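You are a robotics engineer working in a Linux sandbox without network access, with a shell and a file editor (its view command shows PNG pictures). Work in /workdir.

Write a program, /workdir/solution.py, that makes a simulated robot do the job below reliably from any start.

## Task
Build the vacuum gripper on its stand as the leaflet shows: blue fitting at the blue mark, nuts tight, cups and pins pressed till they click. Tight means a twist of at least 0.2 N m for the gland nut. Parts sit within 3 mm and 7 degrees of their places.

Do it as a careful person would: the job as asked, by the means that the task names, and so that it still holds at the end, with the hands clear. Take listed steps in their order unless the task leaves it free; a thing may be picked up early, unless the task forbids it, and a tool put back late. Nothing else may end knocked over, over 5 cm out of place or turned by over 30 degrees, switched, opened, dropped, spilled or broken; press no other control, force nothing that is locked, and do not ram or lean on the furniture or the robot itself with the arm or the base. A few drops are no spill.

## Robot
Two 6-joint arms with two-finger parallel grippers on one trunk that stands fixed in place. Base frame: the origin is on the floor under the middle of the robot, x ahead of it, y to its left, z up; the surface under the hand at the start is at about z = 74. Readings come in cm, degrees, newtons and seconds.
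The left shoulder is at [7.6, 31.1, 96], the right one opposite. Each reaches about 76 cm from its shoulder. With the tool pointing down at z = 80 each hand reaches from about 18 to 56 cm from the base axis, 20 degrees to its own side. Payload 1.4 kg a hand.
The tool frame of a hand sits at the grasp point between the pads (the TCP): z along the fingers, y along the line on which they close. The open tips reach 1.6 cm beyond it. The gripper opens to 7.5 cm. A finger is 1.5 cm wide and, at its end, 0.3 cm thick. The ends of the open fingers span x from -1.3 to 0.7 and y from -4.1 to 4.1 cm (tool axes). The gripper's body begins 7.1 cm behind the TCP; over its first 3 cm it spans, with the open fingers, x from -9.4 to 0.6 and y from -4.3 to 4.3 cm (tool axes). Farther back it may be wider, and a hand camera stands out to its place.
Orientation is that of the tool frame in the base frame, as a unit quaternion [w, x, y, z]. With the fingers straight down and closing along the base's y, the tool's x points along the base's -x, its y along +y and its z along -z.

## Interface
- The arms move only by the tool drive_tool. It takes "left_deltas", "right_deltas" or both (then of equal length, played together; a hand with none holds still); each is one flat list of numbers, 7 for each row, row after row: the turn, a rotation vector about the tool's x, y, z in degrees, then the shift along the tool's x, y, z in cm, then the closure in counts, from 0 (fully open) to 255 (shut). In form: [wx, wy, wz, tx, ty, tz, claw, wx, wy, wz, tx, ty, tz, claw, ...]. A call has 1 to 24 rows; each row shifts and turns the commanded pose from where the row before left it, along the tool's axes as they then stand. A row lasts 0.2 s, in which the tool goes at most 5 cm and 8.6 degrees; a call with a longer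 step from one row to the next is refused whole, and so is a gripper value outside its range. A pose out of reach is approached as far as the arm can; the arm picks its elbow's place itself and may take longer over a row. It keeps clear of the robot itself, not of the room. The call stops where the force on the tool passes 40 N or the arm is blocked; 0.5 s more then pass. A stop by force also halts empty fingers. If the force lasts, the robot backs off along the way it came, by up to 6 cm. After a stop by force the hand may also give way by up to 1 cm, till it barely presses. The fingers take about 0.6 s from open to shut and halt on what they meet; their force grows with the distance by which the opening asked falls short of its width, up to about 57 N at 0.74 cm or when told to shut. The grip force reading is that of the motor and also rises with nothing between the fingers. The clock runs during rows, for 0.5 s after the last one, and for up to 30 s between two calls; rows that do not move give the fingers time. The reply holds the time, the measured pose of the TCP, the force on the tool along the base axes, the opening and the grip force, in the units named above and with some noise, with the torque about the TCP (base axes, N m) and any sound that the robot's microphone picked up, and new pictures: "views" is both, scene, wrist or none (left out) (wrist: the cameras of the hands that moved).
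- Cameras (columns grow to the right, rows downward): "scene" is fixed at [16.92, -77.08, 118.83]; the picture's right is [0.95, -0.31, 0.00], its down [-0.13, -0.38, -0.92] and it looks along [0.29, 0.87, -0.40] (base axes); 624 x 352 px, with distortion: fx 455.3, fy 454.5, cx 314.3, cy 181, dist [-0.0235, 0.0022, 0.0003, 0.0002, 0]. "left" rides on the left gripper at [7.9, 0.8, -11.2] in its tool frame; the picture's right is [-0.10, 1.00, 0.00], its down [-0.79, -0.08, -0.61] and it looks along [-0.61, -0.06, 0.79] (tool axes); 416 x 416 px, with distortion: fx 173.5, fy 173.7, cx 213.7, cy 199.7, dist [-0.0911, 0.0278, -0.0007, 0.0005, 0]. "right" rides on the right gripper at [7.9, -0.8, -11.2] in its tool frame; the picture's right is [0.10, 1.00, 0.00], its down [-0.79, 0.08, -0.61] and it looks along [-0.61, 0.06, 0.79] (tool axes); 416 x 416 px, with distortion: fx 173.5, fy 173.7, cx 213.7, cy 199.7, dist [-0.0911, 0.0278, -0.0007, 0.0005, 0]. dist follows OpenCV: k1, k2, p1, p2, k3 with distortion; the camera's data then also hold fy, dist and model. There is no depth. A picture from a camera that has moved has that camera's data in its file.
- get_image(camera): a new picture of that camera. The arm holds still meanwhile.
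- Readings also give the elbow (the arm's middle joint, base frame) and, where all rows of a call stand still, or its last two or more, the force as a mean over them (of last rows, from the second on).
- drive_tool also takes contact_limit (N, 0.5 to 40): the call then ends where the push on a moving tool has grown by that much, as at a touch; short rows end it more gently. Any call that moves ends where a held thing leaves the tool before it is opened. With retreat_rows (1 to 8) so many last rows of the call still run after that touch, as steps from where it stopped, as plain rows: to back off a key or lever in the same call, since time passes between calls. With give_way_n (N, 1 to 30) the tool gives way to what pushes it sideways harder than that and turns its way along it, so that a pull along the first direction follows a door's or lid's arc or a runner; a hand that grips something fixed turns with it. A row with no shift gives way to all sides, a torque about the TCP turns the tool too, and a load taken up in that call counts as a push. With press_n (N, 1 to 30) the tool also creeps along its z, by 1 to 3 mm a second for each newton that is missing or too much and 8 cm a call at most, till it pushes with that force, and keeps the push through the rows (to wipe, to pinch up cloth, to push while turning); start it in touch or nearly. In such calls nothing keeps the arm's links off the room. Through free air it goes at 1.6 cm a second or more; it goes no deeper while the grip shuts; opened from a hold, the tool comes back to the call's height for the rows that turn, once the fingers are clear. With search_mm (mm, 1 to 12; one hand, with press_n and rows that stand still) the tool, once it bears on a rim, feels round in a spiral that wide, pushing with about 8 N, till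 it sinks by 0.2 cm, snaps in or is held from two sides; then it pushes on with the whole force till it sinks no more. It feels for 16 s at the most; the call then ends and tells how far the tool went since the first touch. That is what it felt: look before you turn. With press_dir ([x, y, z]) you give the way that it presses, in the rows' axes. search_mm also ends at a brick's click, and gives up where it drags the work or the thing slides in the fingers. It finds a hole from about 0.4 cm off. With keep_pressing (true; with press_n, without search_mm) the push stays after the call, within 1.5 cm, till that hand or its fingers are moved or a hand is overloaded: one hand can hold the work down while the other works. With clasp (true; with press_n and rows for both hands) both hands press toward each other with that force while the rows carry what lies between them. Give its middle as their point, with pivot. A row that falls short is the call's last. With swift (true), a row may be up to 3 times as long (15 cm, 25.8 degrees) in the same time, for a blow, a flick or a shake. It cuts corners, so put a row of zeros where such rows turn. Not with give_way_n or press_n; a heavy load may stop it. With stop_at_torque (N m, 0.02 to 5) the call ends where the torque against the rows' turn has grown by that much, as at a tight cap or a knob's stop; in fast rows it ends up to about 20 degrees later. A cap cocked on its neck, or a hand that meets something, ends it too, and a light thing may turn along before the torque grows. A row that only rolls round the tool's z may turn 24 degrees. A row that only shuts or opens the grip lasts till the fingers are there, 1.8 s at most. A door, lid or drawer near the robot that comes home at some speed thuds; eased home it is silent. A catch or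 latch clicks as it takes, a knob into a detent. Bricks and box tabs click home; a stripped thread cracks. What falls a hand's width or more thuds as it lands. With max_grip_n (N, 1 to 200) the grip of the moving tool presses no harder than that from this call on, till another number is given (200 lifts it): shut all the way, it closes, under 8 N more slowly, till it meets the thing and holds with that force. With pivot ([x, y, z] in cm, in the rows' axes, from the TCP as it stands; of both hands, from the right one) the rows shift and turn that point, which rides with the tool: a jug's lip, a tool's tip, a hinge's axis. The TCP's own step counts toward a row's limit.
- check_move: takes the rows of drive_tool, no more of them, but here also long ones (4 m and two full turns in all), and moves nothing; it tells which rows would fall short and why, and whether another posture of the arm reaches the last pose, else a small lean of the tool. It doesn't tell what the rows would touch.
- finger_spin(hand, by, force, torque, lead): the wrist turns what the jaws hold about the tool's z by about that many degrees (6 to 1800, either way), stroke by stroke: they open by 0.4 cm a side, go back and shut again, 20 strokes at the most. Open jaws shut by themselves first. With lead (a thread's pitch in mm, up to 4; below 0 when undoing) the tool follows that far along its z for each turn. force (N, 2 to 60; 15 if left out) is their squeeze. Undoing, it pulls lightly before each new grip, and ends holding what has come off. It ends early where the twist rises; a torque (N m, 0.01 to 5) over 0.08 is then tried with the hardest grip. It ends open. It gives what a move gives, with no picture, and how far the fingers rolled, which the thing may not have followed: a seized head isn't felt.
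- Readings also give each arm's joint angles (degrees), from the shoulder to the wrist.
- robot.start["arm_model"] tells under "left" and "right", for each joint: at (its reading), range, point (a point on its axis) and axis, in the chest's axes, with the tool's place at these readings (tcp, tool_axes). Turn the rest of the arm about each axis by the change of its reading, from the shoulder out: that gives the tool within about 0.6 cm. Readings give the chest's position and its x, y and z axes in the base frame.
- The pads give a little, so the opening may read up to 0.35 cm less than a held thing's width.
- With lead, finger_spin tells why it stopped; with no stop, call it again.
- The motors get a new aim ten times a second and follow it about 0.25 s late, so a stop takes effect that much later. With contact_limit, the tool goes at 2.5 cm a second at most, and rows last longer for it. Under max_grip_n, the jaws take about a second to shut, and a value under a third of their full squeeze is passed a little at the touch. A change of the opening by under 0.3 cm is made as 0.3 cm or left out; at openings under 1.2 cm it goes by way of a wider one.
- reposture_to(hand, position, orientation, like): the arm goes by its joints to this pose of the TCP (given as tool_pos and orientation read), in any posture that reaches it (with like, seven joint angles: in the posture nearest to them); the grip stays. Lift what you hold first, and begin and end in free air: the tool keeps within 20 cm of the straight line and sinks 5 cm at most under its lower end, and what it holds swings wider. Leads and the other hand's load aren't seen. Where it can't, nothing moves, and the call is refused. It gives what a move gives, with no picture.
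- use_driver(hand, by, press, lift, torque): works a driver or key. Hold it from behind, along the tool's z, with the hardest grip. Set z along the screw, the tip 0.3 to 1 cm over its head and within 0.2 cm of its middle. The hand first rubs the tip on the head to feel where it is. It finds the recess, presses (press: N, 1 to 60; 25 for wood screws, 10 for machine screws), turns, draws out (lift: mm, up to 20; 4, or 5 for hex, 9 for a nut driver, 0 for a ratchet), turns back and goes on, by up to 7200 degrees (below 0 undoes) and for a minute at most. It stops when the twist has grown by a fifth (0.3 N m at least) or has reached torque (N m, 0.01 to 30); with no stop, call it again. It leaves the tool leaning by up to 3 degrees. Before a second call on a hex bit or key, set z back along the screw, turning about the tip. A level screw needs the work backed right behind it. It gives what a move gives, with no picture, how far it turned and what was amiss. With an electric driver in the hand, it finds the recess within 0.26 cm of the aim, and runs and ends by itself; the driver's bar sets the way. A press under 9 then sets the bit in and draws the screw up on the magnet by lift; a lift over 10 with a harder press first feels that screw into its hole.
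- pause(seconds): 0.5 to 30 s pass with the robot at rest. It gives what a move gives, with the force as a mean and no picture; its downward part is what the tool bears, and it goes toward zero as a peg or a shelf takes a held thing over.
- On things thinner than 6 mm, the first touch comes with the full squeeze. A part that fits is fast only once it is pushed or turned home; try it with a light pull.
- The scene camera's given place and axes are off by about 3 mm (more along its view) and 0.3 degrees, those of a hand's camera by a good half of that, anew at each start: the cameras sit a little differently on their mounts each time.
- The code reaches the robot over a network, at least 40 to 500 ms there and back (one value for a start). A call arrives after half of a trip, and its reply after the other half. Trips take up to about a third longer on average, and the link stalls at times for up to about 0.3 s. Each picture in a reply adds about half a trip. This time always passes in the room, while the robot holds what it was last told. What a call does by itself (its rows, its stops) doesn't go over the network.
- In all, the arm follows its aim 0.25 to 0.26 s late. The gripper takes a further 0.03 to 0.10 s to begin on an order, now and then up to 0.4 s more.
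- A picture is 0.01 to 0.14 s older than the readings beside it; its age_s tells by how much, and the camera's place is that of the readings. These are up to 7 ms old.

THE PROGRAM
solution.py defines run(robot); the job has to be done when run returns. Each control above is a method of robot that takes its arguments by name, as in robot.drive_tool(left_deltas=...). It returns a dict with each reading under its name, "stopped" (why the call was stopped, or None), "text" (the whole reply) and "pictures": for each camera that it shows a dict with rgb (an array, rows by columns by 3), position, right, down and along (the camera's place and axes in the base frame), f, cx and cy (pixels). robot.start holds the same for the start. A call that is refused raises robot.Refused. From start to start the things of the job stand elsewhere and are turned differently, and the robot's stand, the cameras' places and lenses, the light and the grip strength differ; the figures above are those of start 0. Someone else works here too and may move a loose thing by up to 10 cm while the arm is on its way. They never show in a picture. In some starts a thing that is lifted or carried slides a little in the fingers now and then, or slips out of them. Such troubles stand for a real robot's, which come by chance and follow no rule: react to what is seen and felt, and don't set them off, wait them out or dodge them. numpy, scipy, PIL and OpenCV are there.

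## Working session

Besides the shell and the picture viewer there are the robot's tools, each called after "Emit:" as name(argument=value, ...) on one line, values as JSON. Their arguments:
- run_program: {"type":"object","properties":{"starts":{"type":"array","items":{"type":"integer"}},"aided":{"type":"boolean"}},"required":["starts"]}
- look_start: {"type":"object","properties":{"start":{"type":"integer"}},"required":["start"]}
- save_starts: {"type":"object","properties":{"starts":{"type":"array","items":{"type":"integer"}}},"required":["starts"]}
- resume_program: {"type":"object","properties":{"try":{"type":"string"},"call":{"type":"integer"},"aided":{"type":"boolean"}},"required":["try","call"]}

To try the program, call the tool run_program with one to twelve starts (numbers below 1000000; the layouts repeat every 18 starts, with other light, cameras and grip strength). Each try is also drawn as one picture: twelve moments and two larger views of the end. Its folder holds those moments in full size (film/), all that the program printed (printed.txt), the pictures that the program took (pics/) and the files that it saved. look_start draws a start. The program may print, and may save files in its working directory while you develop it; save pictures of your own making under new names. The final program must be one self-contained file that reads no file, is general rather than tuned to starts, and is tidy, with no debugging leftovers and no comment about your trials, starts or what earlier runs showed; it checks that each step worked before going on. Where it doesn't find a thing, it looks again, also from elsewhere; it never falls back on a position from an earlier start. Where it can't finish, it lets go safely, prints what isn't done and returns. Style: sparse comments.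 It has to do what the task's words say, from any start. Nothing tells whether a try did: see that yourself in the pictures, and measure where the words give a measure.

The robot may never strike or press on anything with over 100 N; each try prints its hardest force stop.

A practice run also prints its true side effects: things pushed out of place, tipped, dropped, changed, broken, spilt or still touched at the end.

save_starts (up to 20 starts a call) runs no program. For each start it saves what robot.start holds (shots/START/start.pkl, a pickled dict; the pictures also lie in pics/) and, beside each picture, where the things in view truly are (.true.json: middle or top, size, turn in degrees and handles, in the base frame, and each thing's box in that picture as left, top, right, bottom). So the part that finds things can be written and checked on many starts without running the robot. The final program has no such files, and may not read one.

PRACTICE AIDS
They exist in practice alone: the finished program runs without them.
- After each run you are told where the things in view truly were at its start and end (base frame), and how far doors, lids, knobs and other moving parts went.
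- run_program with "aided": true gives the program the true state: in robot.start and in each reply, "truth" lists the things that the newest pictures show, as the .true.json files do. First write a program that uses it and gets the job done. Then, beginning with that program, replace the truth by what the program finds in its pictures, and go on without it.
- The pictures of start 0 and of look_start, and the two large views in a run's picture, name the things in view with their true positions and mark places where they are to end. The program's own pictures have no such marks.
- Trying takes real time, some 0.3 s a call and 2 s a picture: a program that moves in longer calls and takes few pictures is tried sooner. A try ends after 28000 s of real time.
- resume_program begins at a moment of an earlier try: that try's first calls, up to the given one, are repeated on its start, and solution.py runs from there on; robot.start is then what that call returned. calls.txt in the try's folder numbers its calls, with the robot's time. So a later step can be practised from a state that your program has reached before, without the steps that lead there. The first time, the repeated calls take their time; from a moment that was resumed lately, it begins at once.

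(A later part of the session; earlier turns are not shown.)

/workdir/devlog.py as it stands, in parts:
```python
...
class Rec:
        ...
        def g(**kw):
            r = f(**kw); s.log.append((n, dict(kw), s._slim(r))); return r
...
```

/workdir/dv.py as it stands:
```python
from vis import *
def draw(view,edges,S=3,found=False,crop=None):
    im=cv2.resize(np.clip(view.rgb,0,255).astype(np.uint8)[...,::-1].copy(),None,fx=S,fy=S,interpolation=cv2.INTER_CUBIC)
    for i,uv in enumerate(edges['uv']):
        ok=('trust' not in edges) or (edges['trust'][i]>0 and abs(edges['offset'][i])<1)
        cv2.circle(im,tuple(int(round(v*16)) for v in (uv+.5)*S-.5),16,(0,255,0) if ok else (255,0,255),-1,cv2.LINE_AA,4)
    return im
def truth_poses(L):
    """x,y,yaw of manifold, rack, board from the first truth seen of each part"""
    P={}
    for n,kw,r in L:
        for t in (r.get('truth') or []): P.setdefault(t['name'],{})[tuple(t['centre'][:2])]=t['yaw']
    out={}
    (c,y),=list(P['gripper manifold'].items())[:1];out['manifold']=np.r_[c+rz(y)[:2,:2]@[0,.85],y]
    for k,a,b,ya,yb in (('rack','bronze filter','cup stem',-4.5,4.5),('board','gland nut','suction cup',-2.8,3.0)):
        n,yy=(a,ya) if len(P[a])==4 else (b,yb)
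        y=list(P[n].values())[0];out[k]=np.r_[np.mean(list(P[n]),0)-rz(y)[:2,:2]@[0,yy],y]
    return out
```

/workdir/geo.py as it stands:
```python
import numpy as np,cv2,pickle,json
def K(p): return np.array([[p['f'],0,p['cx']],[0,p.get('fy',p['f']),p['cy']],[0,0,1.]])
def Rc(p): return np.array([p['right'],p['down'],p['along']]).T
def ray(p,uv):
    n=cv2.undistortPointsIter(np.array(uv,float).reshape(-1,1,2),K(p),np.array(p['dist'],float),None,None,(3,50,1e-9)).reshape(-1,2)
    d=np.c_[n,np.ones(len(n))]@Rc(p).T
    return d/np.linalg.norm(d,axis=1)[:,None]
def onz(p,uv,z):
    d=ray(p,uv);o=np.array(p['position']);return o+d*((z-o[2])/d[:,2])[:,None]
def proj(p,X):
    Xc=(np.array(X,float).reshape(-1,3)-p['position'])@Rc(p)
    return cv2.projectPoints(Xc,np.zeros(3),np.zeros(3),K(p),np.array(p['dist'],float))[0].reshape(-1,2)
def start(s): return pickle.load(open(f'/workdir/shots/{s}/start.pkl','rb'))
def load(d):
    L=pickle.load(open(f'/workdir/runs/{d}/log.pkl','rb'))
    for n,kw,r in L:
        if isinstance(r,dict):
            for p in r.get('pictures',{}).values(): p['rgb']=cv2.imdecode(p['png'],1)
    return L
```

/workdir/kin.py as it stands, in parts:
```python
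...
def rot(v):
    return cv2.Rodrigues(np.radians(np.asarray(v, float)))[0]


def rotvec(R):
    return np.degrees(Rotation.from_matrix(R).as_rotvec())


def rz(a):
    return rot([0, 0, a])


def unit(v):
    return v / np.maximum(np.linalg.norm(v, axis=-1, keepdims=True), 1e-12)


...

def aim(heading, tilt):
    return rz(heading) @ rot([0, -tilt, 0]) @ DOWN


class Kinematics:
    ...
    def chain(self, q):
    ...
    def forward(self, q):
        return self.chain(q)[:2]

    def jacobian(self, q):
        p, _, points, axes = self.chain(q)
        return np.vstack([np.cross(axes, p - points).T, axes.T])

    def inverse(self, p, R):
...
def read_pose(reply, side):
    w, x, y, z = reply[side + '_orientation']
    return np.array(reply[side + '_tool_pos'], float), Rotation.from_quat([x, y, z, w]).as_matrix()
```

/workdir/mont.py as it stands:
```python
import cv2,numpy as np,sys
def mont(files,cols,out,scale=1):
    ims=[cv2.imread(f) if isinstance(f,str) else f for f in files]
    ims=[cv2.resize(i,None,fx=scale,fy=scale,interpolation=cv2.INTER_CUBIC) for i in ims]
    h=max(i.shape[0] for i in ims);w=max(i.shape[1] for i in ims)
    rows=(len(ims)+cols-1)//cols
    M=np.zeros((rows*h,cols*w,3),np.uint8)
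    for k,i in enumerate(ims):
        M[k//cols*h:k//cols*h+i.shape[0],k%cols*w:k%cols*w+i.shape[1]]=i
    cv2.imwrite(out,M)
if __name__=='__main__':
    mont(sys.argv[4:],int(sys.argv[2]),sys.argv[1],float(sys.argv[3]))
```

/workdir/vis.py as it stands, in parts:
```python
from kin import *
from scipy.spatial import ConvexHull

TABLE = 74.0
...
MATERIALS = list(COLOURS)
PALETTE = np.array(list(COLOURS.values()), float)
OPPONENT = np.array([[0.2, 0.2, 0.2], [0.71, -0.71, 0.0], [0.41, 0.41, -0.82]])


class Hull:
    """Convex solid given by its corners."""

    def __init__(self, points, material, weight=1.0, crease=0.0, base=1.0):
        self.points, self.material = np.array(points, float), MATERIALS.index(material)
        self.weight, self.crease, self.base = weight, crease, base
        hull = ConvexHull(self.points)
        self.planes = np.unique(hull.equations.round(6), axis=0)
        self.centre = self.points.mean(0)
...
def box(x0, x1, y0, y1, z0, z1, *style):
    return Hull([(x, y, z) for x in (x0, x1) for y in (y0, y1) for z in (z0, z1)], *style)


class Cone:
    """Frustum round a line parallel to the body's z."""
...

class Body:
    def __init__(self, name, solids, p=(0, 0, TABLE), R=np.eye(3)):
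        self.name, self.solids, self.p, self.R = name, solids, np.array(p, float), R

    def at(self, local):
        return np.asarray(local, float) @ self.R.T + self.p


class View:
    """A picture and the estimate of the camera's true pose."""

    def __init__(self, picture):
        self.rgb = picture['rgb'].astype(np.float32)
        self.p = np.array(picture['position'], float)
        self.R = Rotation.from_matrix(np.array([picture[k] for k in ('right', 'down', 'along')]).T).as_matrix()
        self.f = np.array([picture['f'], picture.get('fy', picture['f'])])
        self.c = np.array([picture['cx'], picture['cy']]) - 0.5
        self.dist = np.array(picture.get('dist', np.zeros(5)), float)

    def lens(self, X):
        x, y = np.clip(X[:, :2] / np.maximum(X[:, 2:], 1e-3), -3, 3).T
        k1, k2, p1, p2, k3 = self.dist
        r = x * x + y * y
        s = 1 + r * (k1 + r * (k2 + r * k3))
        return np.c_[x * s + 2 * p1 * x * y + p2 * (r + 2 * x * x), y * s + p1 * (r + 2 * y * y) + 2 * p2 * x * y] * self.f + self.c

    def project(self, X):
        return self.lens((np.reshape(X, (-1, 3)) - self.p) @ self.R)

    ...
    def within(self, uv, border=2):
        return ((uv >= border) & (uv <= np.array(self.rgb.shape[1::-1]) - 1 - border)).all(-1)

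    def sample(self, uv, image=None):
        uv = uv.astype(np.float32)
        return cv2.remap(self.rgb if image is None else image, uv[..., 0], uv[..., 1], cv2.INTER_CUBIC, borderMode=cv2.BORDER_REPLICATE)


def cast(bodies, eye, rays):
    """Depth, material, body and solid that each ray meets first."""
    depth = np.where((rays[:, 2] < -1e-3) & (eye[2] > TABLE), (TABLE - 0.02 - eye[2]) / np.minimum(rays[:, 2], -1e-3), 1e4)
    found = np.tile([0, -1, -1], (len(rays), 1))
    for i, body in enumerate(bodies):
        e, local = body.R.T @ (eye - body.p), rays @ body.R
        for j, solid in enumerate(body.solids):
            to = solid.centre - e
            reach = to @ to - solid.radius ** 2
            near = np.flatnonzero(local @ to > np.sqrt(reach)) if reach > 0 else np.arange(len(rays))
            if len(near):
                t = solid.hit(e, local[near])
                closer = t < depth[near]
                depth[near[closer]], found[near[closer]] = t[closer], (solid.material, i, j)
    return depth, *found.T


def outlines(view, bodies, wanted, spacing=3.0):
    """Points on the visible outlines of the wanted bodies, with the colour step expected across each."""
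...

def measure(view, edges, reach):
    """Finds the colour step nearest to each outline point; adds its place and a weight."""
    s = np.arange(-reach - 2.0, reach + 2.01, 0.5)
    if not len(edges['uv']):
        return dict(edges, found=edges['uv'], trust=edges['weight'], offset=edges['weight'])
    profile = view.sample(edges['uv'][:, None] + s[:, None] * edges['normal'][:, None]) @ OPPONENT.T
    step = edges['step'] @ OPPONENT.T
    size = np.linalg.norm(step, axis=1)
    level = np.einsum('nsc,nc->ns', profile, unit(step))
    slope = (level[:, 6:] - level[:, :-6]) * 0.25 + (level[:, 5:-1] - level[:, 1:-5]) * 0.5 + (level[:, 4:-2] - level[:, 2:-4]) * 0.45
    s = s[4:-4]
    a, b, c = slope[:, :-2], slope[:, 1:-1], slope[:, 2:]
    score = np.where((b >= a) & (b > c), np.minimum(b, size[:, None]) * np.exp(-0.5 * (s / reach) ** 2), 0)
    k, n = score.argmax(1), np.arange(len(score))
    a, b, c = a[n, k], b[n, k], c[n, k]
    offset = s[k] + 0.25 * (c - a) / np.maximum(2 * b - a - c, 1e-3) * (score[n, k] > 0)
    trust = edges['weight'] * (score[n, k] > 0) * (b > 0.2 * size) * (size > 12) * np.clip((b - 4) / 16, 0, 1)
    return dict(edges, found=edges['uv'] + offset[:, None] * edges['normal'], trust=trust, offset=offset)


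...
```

```bash
mkdir -p /workdir/src /workdir/old && cd /workdir && cp kin.py src/a_kin.py && python - <<'E'
s=open('vis.py').read()
s=s.replace('from kin import *','from a_kin import *')
a=s.index('class Body:');b=s.index('class View:');s=s[:a]+s[b:]
a=s.index('class View:');b=s.index('    def lens(')
s=s[:a]+'''class View:
    """A picture with the estimate of the camera's true pose."""

    def __init__(self, picture, camera):
        self.rgb = picture['rgb'].astype(np.float32)
        self.camera, self.p, self.R = camera, camera.p, camera.R
        self.f = np.array([picture['f'], picture.get('fy', picture['f'])])
        self.c = np.array([picture['cx'], picture['cy']]) - 0.5
        self.dist = np.array(picture.get('dist', np.zeros(5)), float)

'''+s[b:]
a=s.index('def cast(')
s=s[:a].rstrip()+'''

    def on_table(self, uv, height=0.0):
        rays = self.rays(uv)
        return self.p + rays * ((TABLE + height - self.p[2]) / np.minimum(rays[:, 2:], -1e-3))

    @cached_property
    def shades(self):
        """Masks of the broad colour classes, judged against the mat."""
        log = np.log(cv2.GaussianBlur(self.rgb, (0, 0), 0.6) + 10)
        tone = np.stack([log.mean(-1), log[..., 0] - log[..., 2], log[..., 0] - log[..., 1]], -1)
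        uv = np.mgrid[:tone.shape[1]:8, :tone.shape[0]:8].reshape(2, -1).T
        spots = tone[uv[:, 1], uv[:, 0]]
        mat = on_mat(self.on_table(uv)) & (np.abs(spots - MAT_TONE) < [0.75, 0.17, 0.11]).all(1)
        light, warm, red = np.moveaxis(tone - (np.median(spots[mat], 0) if mat.sum() > 20 else MAT_TONE), -1, 0)
        return {'mat': (np.abs(warm) < 0.1) & (np.abs(light) < 0.5),
                'light': (light > -0.1) & (warm > 0.1) & (warm < 0.7),
                'dark': (light < -0.3) & (warm < 0.7) & ((light < -0.5) | (warm > 0.08)),
                'yellow': (warm > 0.7) & (red < 0.56 * warm),
                'red': (warm > 0.7) & (red > 0.56 * warm),
                'blue': (warm < -0.3) & (warm - red < -0.17)}


'''+s[a:s.index('def measure(')]
s=s.replace("OPPONENT =","""SHADES = {'mat': 'mat', 'white': 'light', 'alu': 'light', 'bar': 'dark', 'bronze': 'yellow', 'pin': 'yellow',
          'brass': 'yellow', 'red': 'red', 'blue': 'blue'}
MAT_TONE = np.array([4.95, -0.39, -0.22])
OPPONENT =""")
s=s.replace("class Hull:","""def on_mat(X):
    return (X[..., 0] > 17) & (X[..., 0] < 72) & (X[..., 1] > -46) & (X[..., 1] < 53)


class Hull:""")
s+='''def scan(view, edges, reach):
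    """Strength of the expected colour step along each outline point's normal, in steps of half a pixel."""
    s = np.arange(-reach - 2.0, reach + 2.01, 0.5)
    profile = view.sample(edges['uv'][:, None] + s[:, None] * edges['normal'][:, None]) @ OPPONENT.T
    step = edges['step'] @ OPPONENT.T
    level = np.einsum('nsc,nc->ns', profile, unit(step))
    slope = ((level[:, 6:] - level[:, :-6]) * 0.25 + (level[:, 5:-1] - level[:, 1:-5]) * 0.5
             + (level[:, 4:-2] - level[:, 2:-4]) * 0.45)
    return s[3:-3], slope, np.linalg.norm(step, axis=1)


def measure(view, edges, reach):
    """Adds to each outline point the nearest colour step and how far it is trusted."""
    s, slope, size = scan(view, edges, reach)
    s, a, b, c = s[1:-1], slope[:, :-2], slope[:, 1:-1], slope[:, 2:]
    score = np.where((b >= a) & (b > c), np.minimum(b, size[:, None]) * np.exp(-0.5 * (s / reach) ** 2), 0)
    k, n = score.argmax(1), np.arange(len(score))
    a, b, c, hit = a[n, k], b[n, k], c[n, k], score[n, k] > 0
    offset = s[k] + 0.25 * (c - a) / np.maximum(2 * b - a - c, 1e-3) * hit
    found = edges['uv'] + offset[:, None] * edges['normal']
    inside, outside = view.sample(found[:, None] + np.array([[-1.5], [1.5]]) * edges['normal'][:, None]).mean(2).T
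    trust = edges['weight'] * hit * (b > 0.2 * size) * (size > 12) * np.clip((b - 4) / 16, 0, 1)
    return dict(edges, found=found, trust=trust, contrast=(inside - outside) / (np.abs(inside + outside) + 1))
'''
open('src/b_vis.py','w').write(s)
s=open('src/a_kin.py').read()
s='from functools import cached_property\n'+s
s=s.replace("def aim(","""def adjoint(p, R):
    \"\"\"Turns a twist (cm, degrees) in the frame (p, R) into one about the base origin.\"\"\"
    A = np.zeros((6, 6))
    A[:3, :3] = A[3:, 3:] = R
    A[:3, 3:] = np.radians([[0, -p[2], p[1]], [p[2], 0, -p[0]], [-p[1], p[0], 0]] @ R)
    return A


def compose(a, b):
    return a[0] + a[1] @ b[0], a[1] @ b[1]


def invert(a):
    return -a[1].T @ a[0], a[1].T


def nudge(twist):
    return twist[:3], rot(twist[3:])


def aim(""")
open('src/a_kin.py','w').write(s)
E
cat > src/c_shapes.py <<'E'
from b_vis import *

PORTS = (-9.23, -3.08, 3.08, 9.23)
PIN_HOLES = (-6.155, 6.155)
BED, BAR_TOP, PORT_TOP = 2.57, 2.02, 3.0


def stand_solids():
    solids = [box(-12.96, 12.96, -3.95, 3.95, 0, 0.75, 'alu', 1, 1, 0), box(8.5, 12.54, -3.76, -2.56, 0.75, 0.77, 'blue'),
              box(-15.17, 15.17, -1.16, 1.16, 0, 0.38, 'alu', 0.7, 1, 0)]
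    for k in (1, -1):
        solids += [box(k * 6.04, k * 12.18, -2.37, 2.37, 0.75, BED, 'alu', 0.5, 0.6, 0),
                   box(k * 11.27, k * 12.1, -1.18, 1.18, BED, 3.3, 'white', 0.3, 0.5, 0)]
        solids += [box(k * 6.3, k * 8.52, j * 1.56, j * 2.34, BED, 3.3, 'white', 0.3, 0.5, 0) for j in (1, -1)]
    return solids


def manifold_solids():
    solids = [box(-11.2, 11.2, -1.5, 1.5, 0, BAR_TOP, 'bar', 1, 0.3, 0.05), box(9.2, 10.4, -3.2, -2.1, 0.4, 1.6, 'blue', 0),
              box(9.2, 10.4, -2.1, -1.5, 0.4, 1.6, 'chrome', 0)]
    for x in PORTS:
        solids += [Cone(BAR_TOP, PORT_TOP, 0.715, 0.715, 'chrome', 0.7, x), Cone(PORT_TOP, PORT_TOP + 0.002, 0.54, 0.54, 'hole', 1, x)]
    return solids + [Cone(BAR_TOP, BAR_TOP + 0.002, 0.36, 0.36, 'hole', 1, x) for x in PIN_HOLES]


def turned(material, *profile, weight=1.0):
    return [Cone(z0, z1, r0, r1, material, weight) for (z0, r0), (z1, r1) in zip(profile, profile[1:]) if z1 > z0]


def finger_solids(sign, width):
    levels = [(1.6, -0.7, 0.28), (-1.1, -2.68, 0.745), (-4, -4.39, 1.95), (-5.2, -9.4, 2.4), (-7.1, -9.4, 2.4)]
    rings = [[(x, sign * (width / 2 + y), z) for x, y in ((0.6, 0), (0.6, t), (back, 0), (back, t / 2))] for z, back, t in levels]
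    return [Hull(a + b, 'hand', float(i < 2)) for i, (a, b) in enumerate(zip(rings, rings[1:]))]


def hand_solids(width):
    palm = [box(-9.4, 0.6, -4.3, 4.3, -10.1, -6, 'hand', 0), Cone(-22, -10, 3, 3, 'hand', 0, -4.4)]
    return finger_solids(1, width) + finger_solids(-1, width) + palm


SOLIDS = {
    'stand': stand_solids(),
    'manifold': manifold_solids(),
    'rack': [box(-8, 8, -6.49, 6.49, 0, 1.8, 'white', 1, 0.5, 0.05)],
    'board': [box(-9.49, 9.49, -5.49, 5.49, 0, 0.8, 'white', 1, 0.5, 0.05)],
    'filter': turned('bronze', (0, 0.455), (1.2, 0.455)),
    'stem': turned('chrome', (0, 0.42), (1.1, 0.42), (1.1, 0.7), (1.3, 0.7), (1.3, 0.42), (4.3, 0.42), (4.3, 0.28), (5.3, 0.28), weight=0.5),
    'nut': turned('brass', (0, 1.3), (1.4, 1.3)) + [Cone(1.4, 1.402, 0.44, 0.44, 'hole', 0.3)],
    'cup': turned('red', (0, 0.62), (1.24, 0.62), (1.38, 0.73), (1.6, 0.55), (2.0, 0.79)),
    'pin': turned('pin', (0, 0.3), (1.2, 0.3), (1.2, 0.575), (3.63, 0.575), (4.85, 0.23))}

SLOTS = {
    'rack': [('filter', x, -4.5, 1.8) for x in (-6, -2, 2, 6)] + [('stem', x, 4.5, 0.7) for x in (-6, -2, 2, 6)]
    + [('pin', x, 0, 0.6) for x in (-2, 2)],
    'board': [(kind, x, y, 0.8) for kind, y in (('nut', -2.8), ('cup', 3.0)) for x in (-7.2, -2.4, 2.4, 7.2)]}
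E
cat > src/d_est.py <<'E'
from c_shapes import *

LEVEL = np.zeros(3), np.eye(3)


class Frame:
    """A pose relative to a parent; its error is part of the world's state."""

    def __init__(self, world, kind, parent, local, spread):
        self.world, self.kind, self.parent, self.local = world, kind, parent, local
        self.solids = SOLIDS.get(kind, [])
        self.slot = world.extend(spread)
        world.frames.append(self)
        self.refresh()

    @property
    def pose(self):
        return self.p, self.R

    def at(self, local):
        return np.asarray(local, float) @ self.R.T + self.p

    def lineage(self):
        return [self] + (self.parent.lineage() if self.parent else [])

    def refresh(self):
        local = compose(self.local, nudge(self.world.x[self.slot]))
        self.p, self.R = compose(self.parent.pose if self.parent else LEVEL, local)
        self.jacobian = adjoint(self.p, self.R)

    def full_jacobian(self):
        J = np.zeros((6, len(self.world.x)))
        for frame in self.lineage():
            J[:, frame.slot] = frame.jacobian
        return J


class Tool(Frame):
    """The true tool pose: the read one, corrected for offsets, sag, backlash and the arm's mounting."""
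    MEAN = [0] * 6 + [0, 0.05, 0, 0.45, 0, 0] + [-0.09, -0.06, 0, -0.03, -0.06, -0.05] + [0] * 18
    DRIFT = np.array([0.09, 0.05, 0.05, 0.06, 0.11, 0.08])
    SPREAD = ([0.3, 0.5, 0.5, 1.8, 1.0, 3.0] + [0, 0.04, 0.04, 0.3, 0.3, 0] + [0.05] * 6 + [0.1, 0.1, 0.1, 0.1, 0.7, 0.1]
              + [0.45, 0.45, 0.45, 0.7, 0.7, 0] + list(DRIFT))

    def __init__(self, world, start, side):
        self.side, self.kin = side, Kinematics(start, side)
        self.q, self.lash, self.slip, self.width = self.kin.at, np.zeros(6), LEVEL, None
        super().__init__(world, 'hand', None, None, self.SPREAD)
        world.x[self.slot] = self.MEAN
        self.read(start)

    def error(self, q):
        p, R, points, axes = self.kin.chain(q)
        centres = np.vstack([(points[1:4] + points[2:5]) / 2, p + R @ [-4.4, 0, -12]])
        carried = np.array([1.3, 1.0, 0.8, 1.0]) * (np.array([1, 2, 3, 5]) >= np.arange(6)[:, None])
        moment = carried @ centres - carried.sum(1)[:, None] * points
        torque = 0.098 * (moment[:, 0] * axes[:, 1] - moment[:, 1] * axes[:, 0])
        return np.array([np.ones(6), torque, self.lash, np.radians(q - [15, 40, 80, 55, 90, 0]), np.zeros(6), np.ones(6)])

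    def mounting(self):
        foot = self.kin.point[0], np.eye(3)
        return compose(compose(foot, nudge(self.world.x[self.slot][24:30])), invert(foot))

    def refresh(self):
        factors = self.error(self.q)
        p, R, points, axes = self.kin.chain(self.q + (factors * self.world.x[self.slot].reshape(6, 6)).sum(0))
        self.p, self.R = compose(self.mounting(), compose((p, R), self.slip))
        joints = np.vstack([np.radians(np.cross(points, axes)).T, axes.T])
        self.jacobian = np.hstack([joints * f for f in factors])
        self.jacobian[:, 24:30] = adjoint(self.kin.point[0], np.eye(3))

    def read(self, reply):
        self.reading = read_pose(reply, self.side)
        q, exact = np.array(reply[self.side + '_joint angles'])[self.kin.JOINTS], self.kin.inverse(*self.reading)
        q = exact if exact is not None and np.abs(exact - q).max() < 2 else q
        step, self.q = q - self.q, q
        self.lash = np.clip(self.lash + step / 0.15, -1, 1)
        self.slip = compose(invert(self.kin.forward(q)), self.reading)
        kept = np.exp(-np.abs(step) / 6 - np.abs(step).sum() / 60)
        self.world.fade(np.arange(self.slot.stop - 6, self.slot.stop), kept, self.DRIFT)
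        if self.width != reply[self.side + '_gripper_width']:
            self.width = reply[self.side + '_gripper_width']
            self.solids = hand_solids(self.width)

    def joints_for(self, pose):
        """The joint readings at which the tool truly has this pose, or None."""
        true = self.kin.inverse(*compose(invert(self.mounting()), compose(pose, invert(self.slip))))
        q = true
        for _ in range(0 if true is None else 2):
            q = true - (self.error(q) * self.world.x[self.slot].reshape(6, 6)).sum(0)
        return q


class World:
    """Kalman filter over the arms' errors and the poses of all things, fed with outlines seen by the hand cameras."""
    MODEL_ERROR = np.diag([0.012] * 3 + [0.06] * 3) ** 2

    def __init__(self):
        self.x, self.P, self.frames = np.zeros(0), np.zeros((0, 0)), []

    def extend(self, spread):
        self.x = np.r_[self.x, np.zeros(len(spread))]
        self.P = block_diag(self.P, np.diag(np.square(spread)))
        return slice(len(self.x) - len(spread), len(self.x))

    def refresh(self):
        for frame in sorted(self.frames, key=lambda f: len(f.lineage())):
            frame.refresh()

    def bodies(self, root=None):
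        return [f for f in self.frames if f.solids and (root is None or root in f.lineage())]

    def fade(self, index, kept, spread):
        self.x[index] *= kept
        self.P[index] *= kept[:, None]
        self.P[:, index] *= kept
        self.P[index, index] += (1 - kept ** 2) * np.square(spread)

    def place(self, frame, parent, local, spread):
        frame.parent, frame.local = parent, local
        self.fade(np.r_[frame.slot], np.zeros(6), spread)
        self.refresh()

    def loosen(self, frame, spread, about=None):
        A = np.linalg.solve(frame.jacobian, adjoint(*(about or frame.pose))) * spread
        self.P[frame.slot, frame.slot] += A @ A.T

    def relative(self, frame, other):
        return np.linalg.solve(adjoint(*frame.pose), frame.full_jacobian() - (other.full_jacobian() if other else 0))

    def attach(self, frame, parent):
        T = np.eye(len(self.x))
        T[frame.slot] = self.relative(frame, parent)
        self.P = T @ self.P @ T.T
        self.x[frame.slot] = 0
        frame.parent, frame.local = parent, compose(invert(parent.pose if parent else LEVEL), frame.pose)
        self.refresh()

    def expect(self, frame, other, local, spread):
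        """Takes in that the frame has this pose relative to the other one."""
        p, R = compose(invert(frame.pose), compose(other.pose if other else LEVEL, local))
        H = self.relative(frame, other)
        gain = np.linalg.solve(H @ self.P @ H.T + np.diag(np.square(spread)), H @ self.P).T
        self.x += gain @ np.r_[p, rotvec(R)]
        self.P -= gain @ H @ self.P
        self.refresh()

    def settle(self, view, x):
        self.x = x
        self.refresh()
        view.p, view.R = view.camera.pose

    def linearise(self, view, bodies, edges):
        """For each body: its outline points, their pixels, their rates for a twist of the body, and that twist's rates."""
        for i in np.unique(edges['owner']):
            own, body = edges['owner'] == i, bodies[i]
            X = body.at(edges['local'][own])
            uv = view.project(X + np.eye(4, 3)[:, None] * 1e-3).reshape(4, -1, 2)
            grad = ((uv[:3] - uv[3]) * edges['normal'][own]).sum(2).T * 1e3 @ body.R
            yield body, own, uv[3], np.c_[grad, np.radians(np.cross(edges['local'][own], grad))], self.relative(body, view.camera)

    def search(self, view, bodies, edges, reach=16):
        """The likely state that lays most outlines on colour steps, from random draws."""
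        groups = list(self.linearise(view, bodies, edges))
        M = np.vstack([g[4] for g in groups])
        rates = block_diag(*[g[3] for g in groups])
        values, vectors = np.linalg.eigh(M @ self.P @ M.T)
        vectors = vectors[:, values > 1e-9] / np.sqrt(values[values > 1e-9])
        basis = self.P @ M.T @ vectors
        _, size, modes = np.linalg.svd(rates @ (M @ basis), full_matrices=False)
        basis = basis @ modes[size > 6].T
        if not basis.size:
            return self.x
        moves = (rates @ (M @ basis)).astype(np.float32)
        s, slope, size = scan(view, edges, reach)
        gain = (np.clip(slope / np.maximum(0.6 * size, 15)[:, None], 0, 1) * edges['weight'][:, None]).astype(np.float32)
        rng, best = np.random.default_rng(0), np.zeros((1, basis.shape[1]))
        for scale, blur in ((1.1, 5), (0.5, 4), (0.25, 3), (0.12, 2), (0.06, 1.5)):
            noise = rng.normal(size=(500, best.shape[1])) * scale
            draws = np.vstack([best, best[rng.integers(len(best), size=500)] + noise * (rng.random(noise.shape) < 0.6)])
            index = np.clip((2 * (moves @ draws.T.astype(np.float32) - s[0]) + 0.5).astype(np.int32), 0, len(s) - 1)
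            score = np.take_along_axis(gaussian_filter1d(gain, blur), index, 1).sum(0) * blur / 6 - (draws ** 2).sum(1) / 2
            best = draws[np.argsort(-score)[:8]]
        return self.x + basis @ best[0]

    def observe(self, view, ignore=()):
        """Updates the state from a picture; gives for each body the share and the amount of its outline that is expected."""
        bodies, prior = self.bodies(), self.x.copy()
        wanted = [b for b in bodies if b not in ignore and (b.kind != 'hand' or b is view.camera.parent)]
        self.settle(view, prior)
        H, fits = np.zeros_like(self.P), {}
        for reach in (0, 4, 2):
            edges = outlines(view, bodies, wanted, 3.0 if reach else 5.0)
            if len(edges['uv']) < 5:
                break
            if not reach:
                self.settle(view, self.search(view, bodies, edges))
                continue
            edges = measure(view, edges, reach)
            for width in (2.0, 1.2, 0.9) if reach > 2 else (0.8, 0.7):
                H, pull, bloom = np.zeros_like(self.P), np.zeros_like(prior), np.eye(len(prior))[view.camera.bloom]
                for body, own, uv, rates, M in self.linearise(view, bodies, edges):
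                    contrast, trust = edges['contrast'][own], edges['trust'][own]
                    misfit = ((edges['found'][own] - uv) * edges['normal'][own]).sum(1) - contrast * (0.65 + bloom @ self.x)
                    amount = edges['weight'][own].sum()
                    fits[body] = (trust * np.exp(-0.5 * (misfit / 0.8) ** 2)).sum() / amount, amount
                    weight = trust / (1 + (misfit / width) ** 2) ** 2 * (0.3 if body.kind == 'hand' else 4)
                    weight *= reach > 2 or fits[body][0] > 0.25
                    rates, M = np.c_[rates, contrast], np.vstack([M, bloom])
                    info = rates.T @ (rates * weight[:, None])
                    damp = M.T @ np.linalg.inv(np.eye(7) + info @ block_diag(self.MODEL_ERROR, 0.02))
                    H += damp @ info @ M
                    pull += damp @ (rates.T @ (weight * misfit))
                self.settle(view, prior + self.P @ np.linalg.solve(np.eye(len(prior)) + H @ self.P, pull + H @ (self.x - prior)))
        P = np.linalg.solve(np.eye(len(prior)) + self.P @ H, self.P)
        self.P = (P + P.T) / 2
        view.fits = defaultdict(lambda: (0.0, 0.0), fits)


def hand_camera(world, tool):
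    sign = 1 if tool.side == 'left' else -1
    axes = np.array([[-0.0958 * sign, 0.9954, 0], [-0.7882, -0.0759 * sign, -0.6107], [-0.6079, -0.0585 * sign, 0.7919]])
    mount = np.array([7.9, 0.776 * sign, -11.287]), Rotation.from_matrix(axes.T).as_matrix()
    camera = Frame(world, 'camera', tool, mount, [0.17] * 3 + [0.2] * 3)
    camera.bloom = world.extend([0.3])
    return camera
E
cat > src/e_find.py <<'E'
from d_est import *

CELL = 0.5
GRID = np.stack(np.meshgrid(np.arange(10, 80, CELL), np.arange(-52, 60, CELL), indexing='ij'), -1)


def plan_view(world, body):
    """Points of the body and its rim of mat as seen from above, by colour class, in the body's frame."""
    cells = np.mgrid[-17:17.1:CELL, -9:9.1:CELL, :1].reshape(3, -1).T
    eye = body.at([0, 0, 2000])
    rays = unit(body.at(cells) - eye)
    depth, material, _, _ = cast(world.bodies(body), eye, rays)
    cells[:, 2] = np.where(material > 0, (eye + rays * depth[:, None] - body.p) @ body.R[:, 2], 0.6)
    solid = (material > 0).reshape(69, -1)
    rim = (binary_dilation(solid, iterations=3) & ~binary_dilation(solid)).ravel()
    shade = np.array([SHADES.get(name, '') for name in MATERIALS])[material]
    shade[(material == 0) & ~rim] = ''
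    return {name: cells[shade == name] for name in set(shade) - {''}}


def locate(world, view, body):
    """Best match of a thing that stands on the table: its score and pose."""
    layers = []
    hands = [b for b in world.bodies() if b.kind == 'hand']
    coarse = np.c_[GRID[::2, ::2].reshape(-1, 2), np.full(GRID[::2, ::2].size // 2, TABLE + 1.5)]
    hidden = (cast(hands, view.p, unit(coarse - view.p))[1] > 0).reshape(GRID[::2, ::2].shape[:2]).repeat(2, 0).repeat(2, 1)
    for name, points in plan_view(world, body).items():
        uv = view.project(np.dstack([GRID, np.full(GRID.shape[:2], TABLE + points[:, 2].mean())])).reshape(GRID.shape)
        layer = np.clip(view.sample(uv, view.shades[name].astype(np.float32)), 0, 1)
        if name in ('yellow', 'red', 'blue'):
            layer = cv2.dilate(layer, np.ones((3, 3))) * 0.5 + cv2.dilate(layer, np.ones((5, 5))) * 0.5
        layers.append((np.where(view.within(uv) & ~hidden, layer, 0.25).astype(np.float32), points))
    best = 0.0, body.pose
    for yaw in range(0, 360, 5):
        score = on_mat(GRID).astype(np.float32)
        for layer, points in layers:
            kernel = np.zeros((73, 73), np.float32)
            np.add.at(kernel, tuple(np.rint(rz(yaw)[:2] @ points.T / CELL).astype(int) + 36), 1 / len(points))
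            score *= np.maximum(cv2.filter2D(layer, -1, kernel, borderType=cv2.BORDER_CONSTANT), 0)
        if score.max() > best[0]:
            best = score.max(), (np.r_[GRID.reshape(-1, 2)[score.argmax()], TABLE], rz(yaw))
    return best[0] ** (3 / len(layers)), best[1]
E
sed -i 's/^from scipy.spatial import ConvexHull//' src/b_vis.py
python - <<'E'
s=open('/workdir/src/a_kin.py').read()
a=s.index('DOWN =')
s='''from collections import defaultdict
from functools import cached_property

import cv2
import numpy as np
from scipy.linalg import block_diag
from scipy.ndimage import binary_dilation, gaussian_filter1d
from scipy.spatial import ConvexHull
from scipy.spatial.transform import Rotation

'''+s[a:]
open('/workdir/src/a_kin.py','w').write(s)
from kin import *
np.set_printoptions(precision=4,suppress=True)
print(rot([-28.43,-31.39,91.74]).T,rot([-30.55,-27.72,81.09]).T)
import geo
for side in ('left','right'):
    M=[]
    for s in range(18):
        r=geo.start(s);p=r['pictures'][side];tp,tR=read_pose(r,side);M.append(np.r_[tR.T@(p['position']-tp),rotvec(tR.T@geo.Rc(p))])
    print(np.mean(M,0),np.std(M,0))
E
```

```text
[[-0.0972  0.9953  0.0005]
 [-0.787  -0.0766 -0.6122]
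 [-0.6093 -0.0599  0.7907]] [[ 0.0976  0.9952  0.0002]
 [-0.7871  0.0773 -0.6119]
 [-0.609   0.0595  0.7909]]
[  7.9092   0.7832 -11.2896 -28.4587 -31.3852  91.7593] [0.0325 0.0354 0.0168 0.0908 0.0488 0.0805]
[  7.8961  -0.7735 -11.287  -30.5759 -27.6973  81.0852] [0.0291 0.0266 0.0163 0.0568 0.0623 0.0704]
```

```bash
cd /workdir && export OMP_NUM_THREADS=1 && sed -i 's/axes = np.array(\[\[-0.0958.*/axes = np.array([[-0.0974 * sign, 0.9952, 0], [-0.787, -0.077 * sign, -0.612], [-0.6092, -0.0597 * sign, 0.7908]])/' src/d_est.py && cat > t_est.py <<'E'
import sys,time;sys.path.insert(0,'src')
from e_find import *
import geo,glob
from dv import truth_poses
np.set_printoptions(precision=2,suppress=True,linewidth=200)
def setup(start):
    w=World();T={s:Tool(w,start,s) for s in('left','right')};w.refresh();C={s:hand_camera(w,T[s]) for s in T}
    B={k:Frame(w,k,None,(np.array([-300.,100*i,TABLE]),np.eye(3)),[0]*6) for i,k in enumerate(('stand','manifold','rack','board'))}
    for k,sl in SLOTS.items():
        for kind,*p in sl: Frame(w,kind,B[k],(np.array(p,float),np.eye(3)),[.03,.03,.01,.5,.5,0])
    return w,T,C,B
if __name__=='__main__':
  for d in sys.argv[1:]:
    L=geo.load(d);TP=truth_poses(L);w,T,C,B=setup(L[0][2]);known=set();out=[]
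    for n,kw,r in L[1:]:
        if 'left_tool_pos' not in r: continue
        for t in T.values(): t.read(r)
        w.refresh()
        for side in T:
            if side in r['pictures']:
                v=View(r['pictures'][side],C[side]);t0=time.time();new=[];s=''
                for k,b in B.items():
                    if k not in known:
                        sc,pose=locate(w,v,b);s+=' %s:%.2f'%(k[0],sc)
                        if sc>.5: w.place(b,None,pose,[2,2,.01,.03,.03,5]);known.add(k)
                t1=time.time();w.observe(v)
                out.append(side[0]+s+' ['+' '.join('%.2f'%v.fits[b][0] if v.fits[b][1]>15 else '-' for b in B.values())+']')
    print(d,*out,'%.2f %.2f'%(t1-t0,time.time()-t1))
    print('    ',*[(k,np.r_[b.p[:2],rotvec(b.R)[2]]-TP.get(k,0)) for k,b in B.items()],w.x[C['left'].bloom],w.x[C['right'].bloom])
E
time python t_est.py 006_start19 006_start20 006_start28| sed 's/array//g'
```

```text
006_start19 l s:0.82 m:0.76 r:0.63 b:0.23 [0.92 0.60 0.98 -] l b:0.65 [0.96 0.56 - 0.91] l [0.97 - - -] l [0.92 - 0.99 -] r [0.96 0.57 - 0.99] r [0.93 0.48 0.94 0.99] r [0.93 - - -] r [0.95 - - -] 0.00 0.07
     ('stand', ([ 41.94,   2.75, -90.11])) ('manifold', ([ 0.1 ,  0.26, -0.34])) ('rack', ([ 0.15,  0.23, -0.51])) ('board', ([ 0.05,  0.13, -0.54])) [0.45] [-0.01]
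006_start20 l s:0.85 m:0.46 r:0.48 b:0.37 [0.92 - - -] l m:0.48 r:0.28 b:0.74 [0.95 - - 0.93] l m:0.61 r:0.12 [0.97 0.72 - 0.95] l r:0.06 [0.95 0.72 - -] r r:0.30 [0.94 0.78 - 0.98] r r:0.53 [0.94 0.84 0.96 0.99] r [0.94 0.85 - 0.99] r [0.92 0.83 - 0.99] 0.00 0.16
     ('stand', ([ 42.77,   7.89, -89.54])) ('manifold', ([1.22, 0.48, 0.76])) ('rack', ([0.81, 0.26, 0.6 ])) ('board', ([1.17, 0.27, 0.23])) [0.43] [-0.14]
006_start28 l s:0.66 m:0.34 r:0.67 b:0.48 [0.92 - 0.95 -] l m:0.44 b:0.72 [0.93 - 0.99 0.95] l m:0.63 [0.97 0.80 0.99 0.97] l [0.97 0.75 0.99 -] r [0.93 0.68 - 0.97] r [0.90 0.74 0.96 0.97] r [0.92 0.69 0.95 0.99] r [0.92 0.75 - 0.97] 0.00 0.18
     ('stand', ([ 51.54,   2.22, -89.86])) ('manifold', ([-0.27, -0.22, -0.12])) ('rack', ([-0.35, -0.26,  0.18])) ('board', ([-0.23, -0.36,  0.68])) [-0.13] [0.19]
real	0m18.050s
user	0m17.979s
sys	0m0.060s
```

```bash
cd /workdir && export OMP_NUM_THREADS=1 && (python t_est.py 006_start21 006_start22 006_start27 006_start29 006_start30 > o1.txt & python t_est.py 006_start32 006_start33 006_start34 006_start35 004_start5 > o2.txt; wait; cat o1.txt o2.txt | sed 's/array//g; s/0\././g')
```

```text
006_start21 l s:.72 m:.68 r:.70 b:.47 [.51 .75 .98 -] l b:.09 [.54 .80 .95 -] l b:.61 [.55 .76 .97 .81] l [.52 .80 .89 -] r [.50 .70 .95 .95] r [.50 .47 .94 .93] r [.55 .61 .96 .93] r [.58 - - .96] .00 .11
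     ('stand', ([ 46.52,   .33, -9.28])) ('manifold', ([-.32, -.16, -.2 ])) ('rack', ([-.19, -.19, -.36])) ('board', ([-.44, -.39, -.81])) [-.21] [.11]
006_start22 l s:.82 m:.72 r:.41 b:.60 [.93 .71 - .83] l r:.28 [.95 .70 - .85] l r:.26 [.96 - - .84] l r:.19 [.98 - - -] r r:.30 [.93 - - .95] r r:.32 [.92 .41 - .97] r r:.26 [.90 - - .98] r r:.20 [.91 - - .98] .45 .11
     ('stand', ([ 42.6 ,   8.01, -89.68])) ('manifold', ([.75, .3 , .1 ])) ('rack', ([-326.82,  169.58,   91.  ])) ('board', ([.93, .4 , .11])) [-.02] [.08]
006_start27 l s:.54 m:.74 r:.63 b:.65 [.56 .59 .98 .90] l [.04 .00 .00 .01] l [.01 .00 - .00] l [.47 .28 .00 -] r [.29 .06 - .02] r [.28 .14 .18 .01] r [.08 .04 - .01] r [.03 - - .02] .00 .11
     ('stand', ([ 49.1 ,   6.21, -83.29])) ('manifold', ([1.7 , .26, 7.13])) ('rack', ([-1.54,  .55,  7.17])) ('board', ([5.24, .79, 7.07])) [.47] [.14]
006_start29 l s:.58 m:.82 r:.55 b:.57 [.70 .85 .99 .95] l [.67 .76 .97 .93] l [.65 .72 .83 .87] l [.77 .74 .99 -] r [.59 .70 .97 .97] r [.64 .67 .96 .97] r [.65 .61 .97 .99] r [.62 - - .99] .00 .15
     ('stand', ([ 46.66,  -4.15, -89.5 ])) ('manifold', ([-.35,  .25,  .69])) ('rack', ([-.38,  .42,  .62])) ('board', ([.01, .21, .35])) [.36] [.6]
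006_start30 l s:.73 m:.52 r:.64 b:.27 [.79 .65 .99 -] l b:.52 [.89 .71 .98 .90] l [.94 .65 .98 .88] l [.91 .77 .98 -] r [.90 .39 .95 .97] r [.93 .52 .95 .97] r [.96 .33 .93 .99] r [.94 .45 - .99] .00 .12
     ('stand', ([ 46.74,  -2.66, -9.01])) ('manifold', ([-.08, -.23,  .5 ])) ('rack', ([-.08, -.14, -.22])) ('board', ([-.07, -.28,  .15])) [.31] [.18]
006_start32 l s:.35 m:.75 r:.32 b:.51 [- .83 - .91] l s:.67 r:.52 [.93 .78 .14 .91] l [.96 .79 .09 .85] l [.91 .84 .06 -] r [.86 .60 - .94] r [.92 .77 - .95] r [.93 .71 .07 .97] r [.90 - - .98] .00 .12
     ('stand', ([ 57.23,   7.39, -89.74])) ('manifold', ([ .36, -.23, -.3 ])) ('rack', ([  1.55,  -1.57, -9.03])) ('board', ([ .5 , -.3 , -.23])) [-.04] [.36]
006_start33 l s:.62 m:.25 r:.62 b:.72 [.62 - .98 .97] l m:.28 [.61 - - .96] l m:.61 [.65 .80 .98 .95] l [.62 .75 .96 -] r [.54 .60 - .94] r [.58 .69 .83 .96] r [.61 .66 - .98] r [.44 .75 - .96] .00 .12
     ('stand', ([ 52.58,  15.  , -89.78])) ('manifold', ([.75, .33, .5 ])) ('rack', ([.63, .32, .39])) ('board', ([.86, .11, .12])) [.27] [1.13]
006_start34 l s:.65 m:.63 r:.62 b:.67 [.77 .75 .99 .89] l [.74 .81 - .95] l [.78 .78 .98 .93] l [.77 .69 .99 -] r [.66 .83 - .97] r [.67 .80 - .97] r [.73 .45 - .99] r [.67 .51 - .97] .00 .12
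     ('stand', ([ 51.5 ,  11.53, -89.8 ])) ('manifold', ([-.26,  .21,  .61])) ('rack', ([-.4 ,  .35,  .54])) ('board', ([-.25,  .12,  .16])) [.42] [.04]
006_start35 l s:.71 m:.52 r:.66 b:.28 [.63 .77 .95 -] l b:.52 [.62 .70 .98 .94] l [.64 .58 .97 -] l [.62 - .90 -] r [.64 .71 .96 .97] r [.66 .41 .95 .93] r [.65 .62 .94 -] r [.65 - - .99] .00 .15
     ('stand', ([ 42.38,  -5.39, -9.38])) ('manifold', ([ .53, -.11, -.01])) ('rack', ([ .72, -.12,  .05])) ('board', ([ .33, -.29, -.49])) [.67] [.54]
004_start5 l s:.70 m:.67 r:.56 b:.58 [.87 .61 .99 .80] l [.92 .48 - .84] l [.87 .60 .98 -] l [.76 .69 .99 -] l [.78 - .99 -] l [.73 .62 .91 -] l [.73 - .95 -] l [.76 .69 .98 -] l [.77 .68 .95 -] l [- - .98 -] l [.95 - - .91] l [.94 - - .82] l [.91 .78 - .86] l [.94 - - .89] l [.93 - - .89] l [.89 - - -] l [.93 .70 - -] l [.94 - .91 -] l [.95 .66 .97 -] l [.93 .60 - .97] l [.88 .78 - .84] l [.93 .72 - .86] l [.90 .71 - .80] l [.89 .68 .89 .85] l [.94 .70 .84 .83] l [.91 .74 .92 -] l [.81 .70 - -] l [.94 .71 - .76] l [.72 .67 .97 -] l [.73 .71 .96 -] l [.79 .70 .98 -] l [.78 .71 .98 -] r [.92 .74 .96 .96] r [.93 .56 .95 .97] r [.92 - - .98] r [- - - .98] r [.92 - - .97] r [.93 - - .98] r [- - - .96] r [.94 - - .99] r [.95 .58 - .99] r [.96 - - .94] r [.84 .64 - .99] r [.95 .77 - .91] r [.95 .54 - .83] r [.92 .77 .74 -] r [.90 .69 - -] r [.94 - - .95] r [.93 - .86 -] r [.95 - .91 -] r [.94 - .89 -] r [.96 .49 - -] r [.89 .77 - -] r [.91 .74 .85 .88] r [.95 .78 - -] r [.93 .69 .82 -] r [.93 .70 .85 .87] r [.92 .76 - -] r [.98 .72 .79 -] r [.98 .55 .93 -] r [.92 - - .96] r [.92 - - .96] r [.92 - - .97] r [.92 - - .97] .00 .10
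     ('stand', ([ 42.11,   2.99, -89.87])) ('manifold', ([ .34,  .37, -.27])) ('rack', ([.2 , .5 , .43])) ('board', ([ .44,  .4 , -.15])) [.06] [.18]
```

```bash
cd /workdir && export OMP_NUM_THREADS=1 && cat > dv2.py <<'E'
import sys;sys.path.insert(0,'src')
from d_est import *
def draw(w,view,S=2.5,wanted=None,dots=True):
    B=w.bodies();e=outlines(view,B,wanted or B)
    im=cv2.resize(np.clip(view.rgb,0,255).astype(np.uint8)[...,::-1].copy(),None,fx=S,fy=S,interpolation=cv2.INTER_CUBIC)
    if len(e['uv']) and dots:
      e=measure(view,e,2)
      for i,uv in enumerate(e['uv']):
        ok=e['trust'][i]>0 and np.linalg.norm(e['found'][i]-uv)<1
        if e['weight'][i]>.1: cv2.circle(im,tuple(int(round(v*16)) for v in (uv+.5)*S-.5),16,(0,255,0) if ok else (255,0,255),-1,cv2.LINE_AA,4)
    return im
def crop(w,view,X,half=(60,40),S=4,**kw):
    im=draw(w,view,S,**kw);u,v=(view.project(X)[0]+.5)*S-.5
    return cv2.getRectSubPix(im,(int(2*half[0]*S),int(2*half[1]*S)),(float(round(u)),float(round(v))))[::-1,::-1].copy()
E
cat > t2.py <<'E'
from t_est import *
from dv2 import *
from mont import mont
ims=[]
for d in ('006_start21','006_start27','006_start33'):
    L=geo.load(d);w,T,C,B=setup(L[0][2]);known=set();i=0
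    for n,kw,r in L[1:]:
        for t in T.values(): t.read(r)
        w.refresh()
        if 'left' in r['pictures']:
            v=View(r['pictures']['left'],C['left'])
            for k,b in B.items():
                if k not in known:
                    sc,pose=locate(w,v,b)
                    if sc>.5: w.place(b,None,pose,[2,2,.01,.03,.03,5]);known.add(k)
            w.observe(v)
            if i in(0,2): ims.append(crop(w,v,B['stand'].p,(100,45),4))
            i+=1
mont(ims,2,'v/a.png')
E
python t2.py
```

```text
(no output)
```

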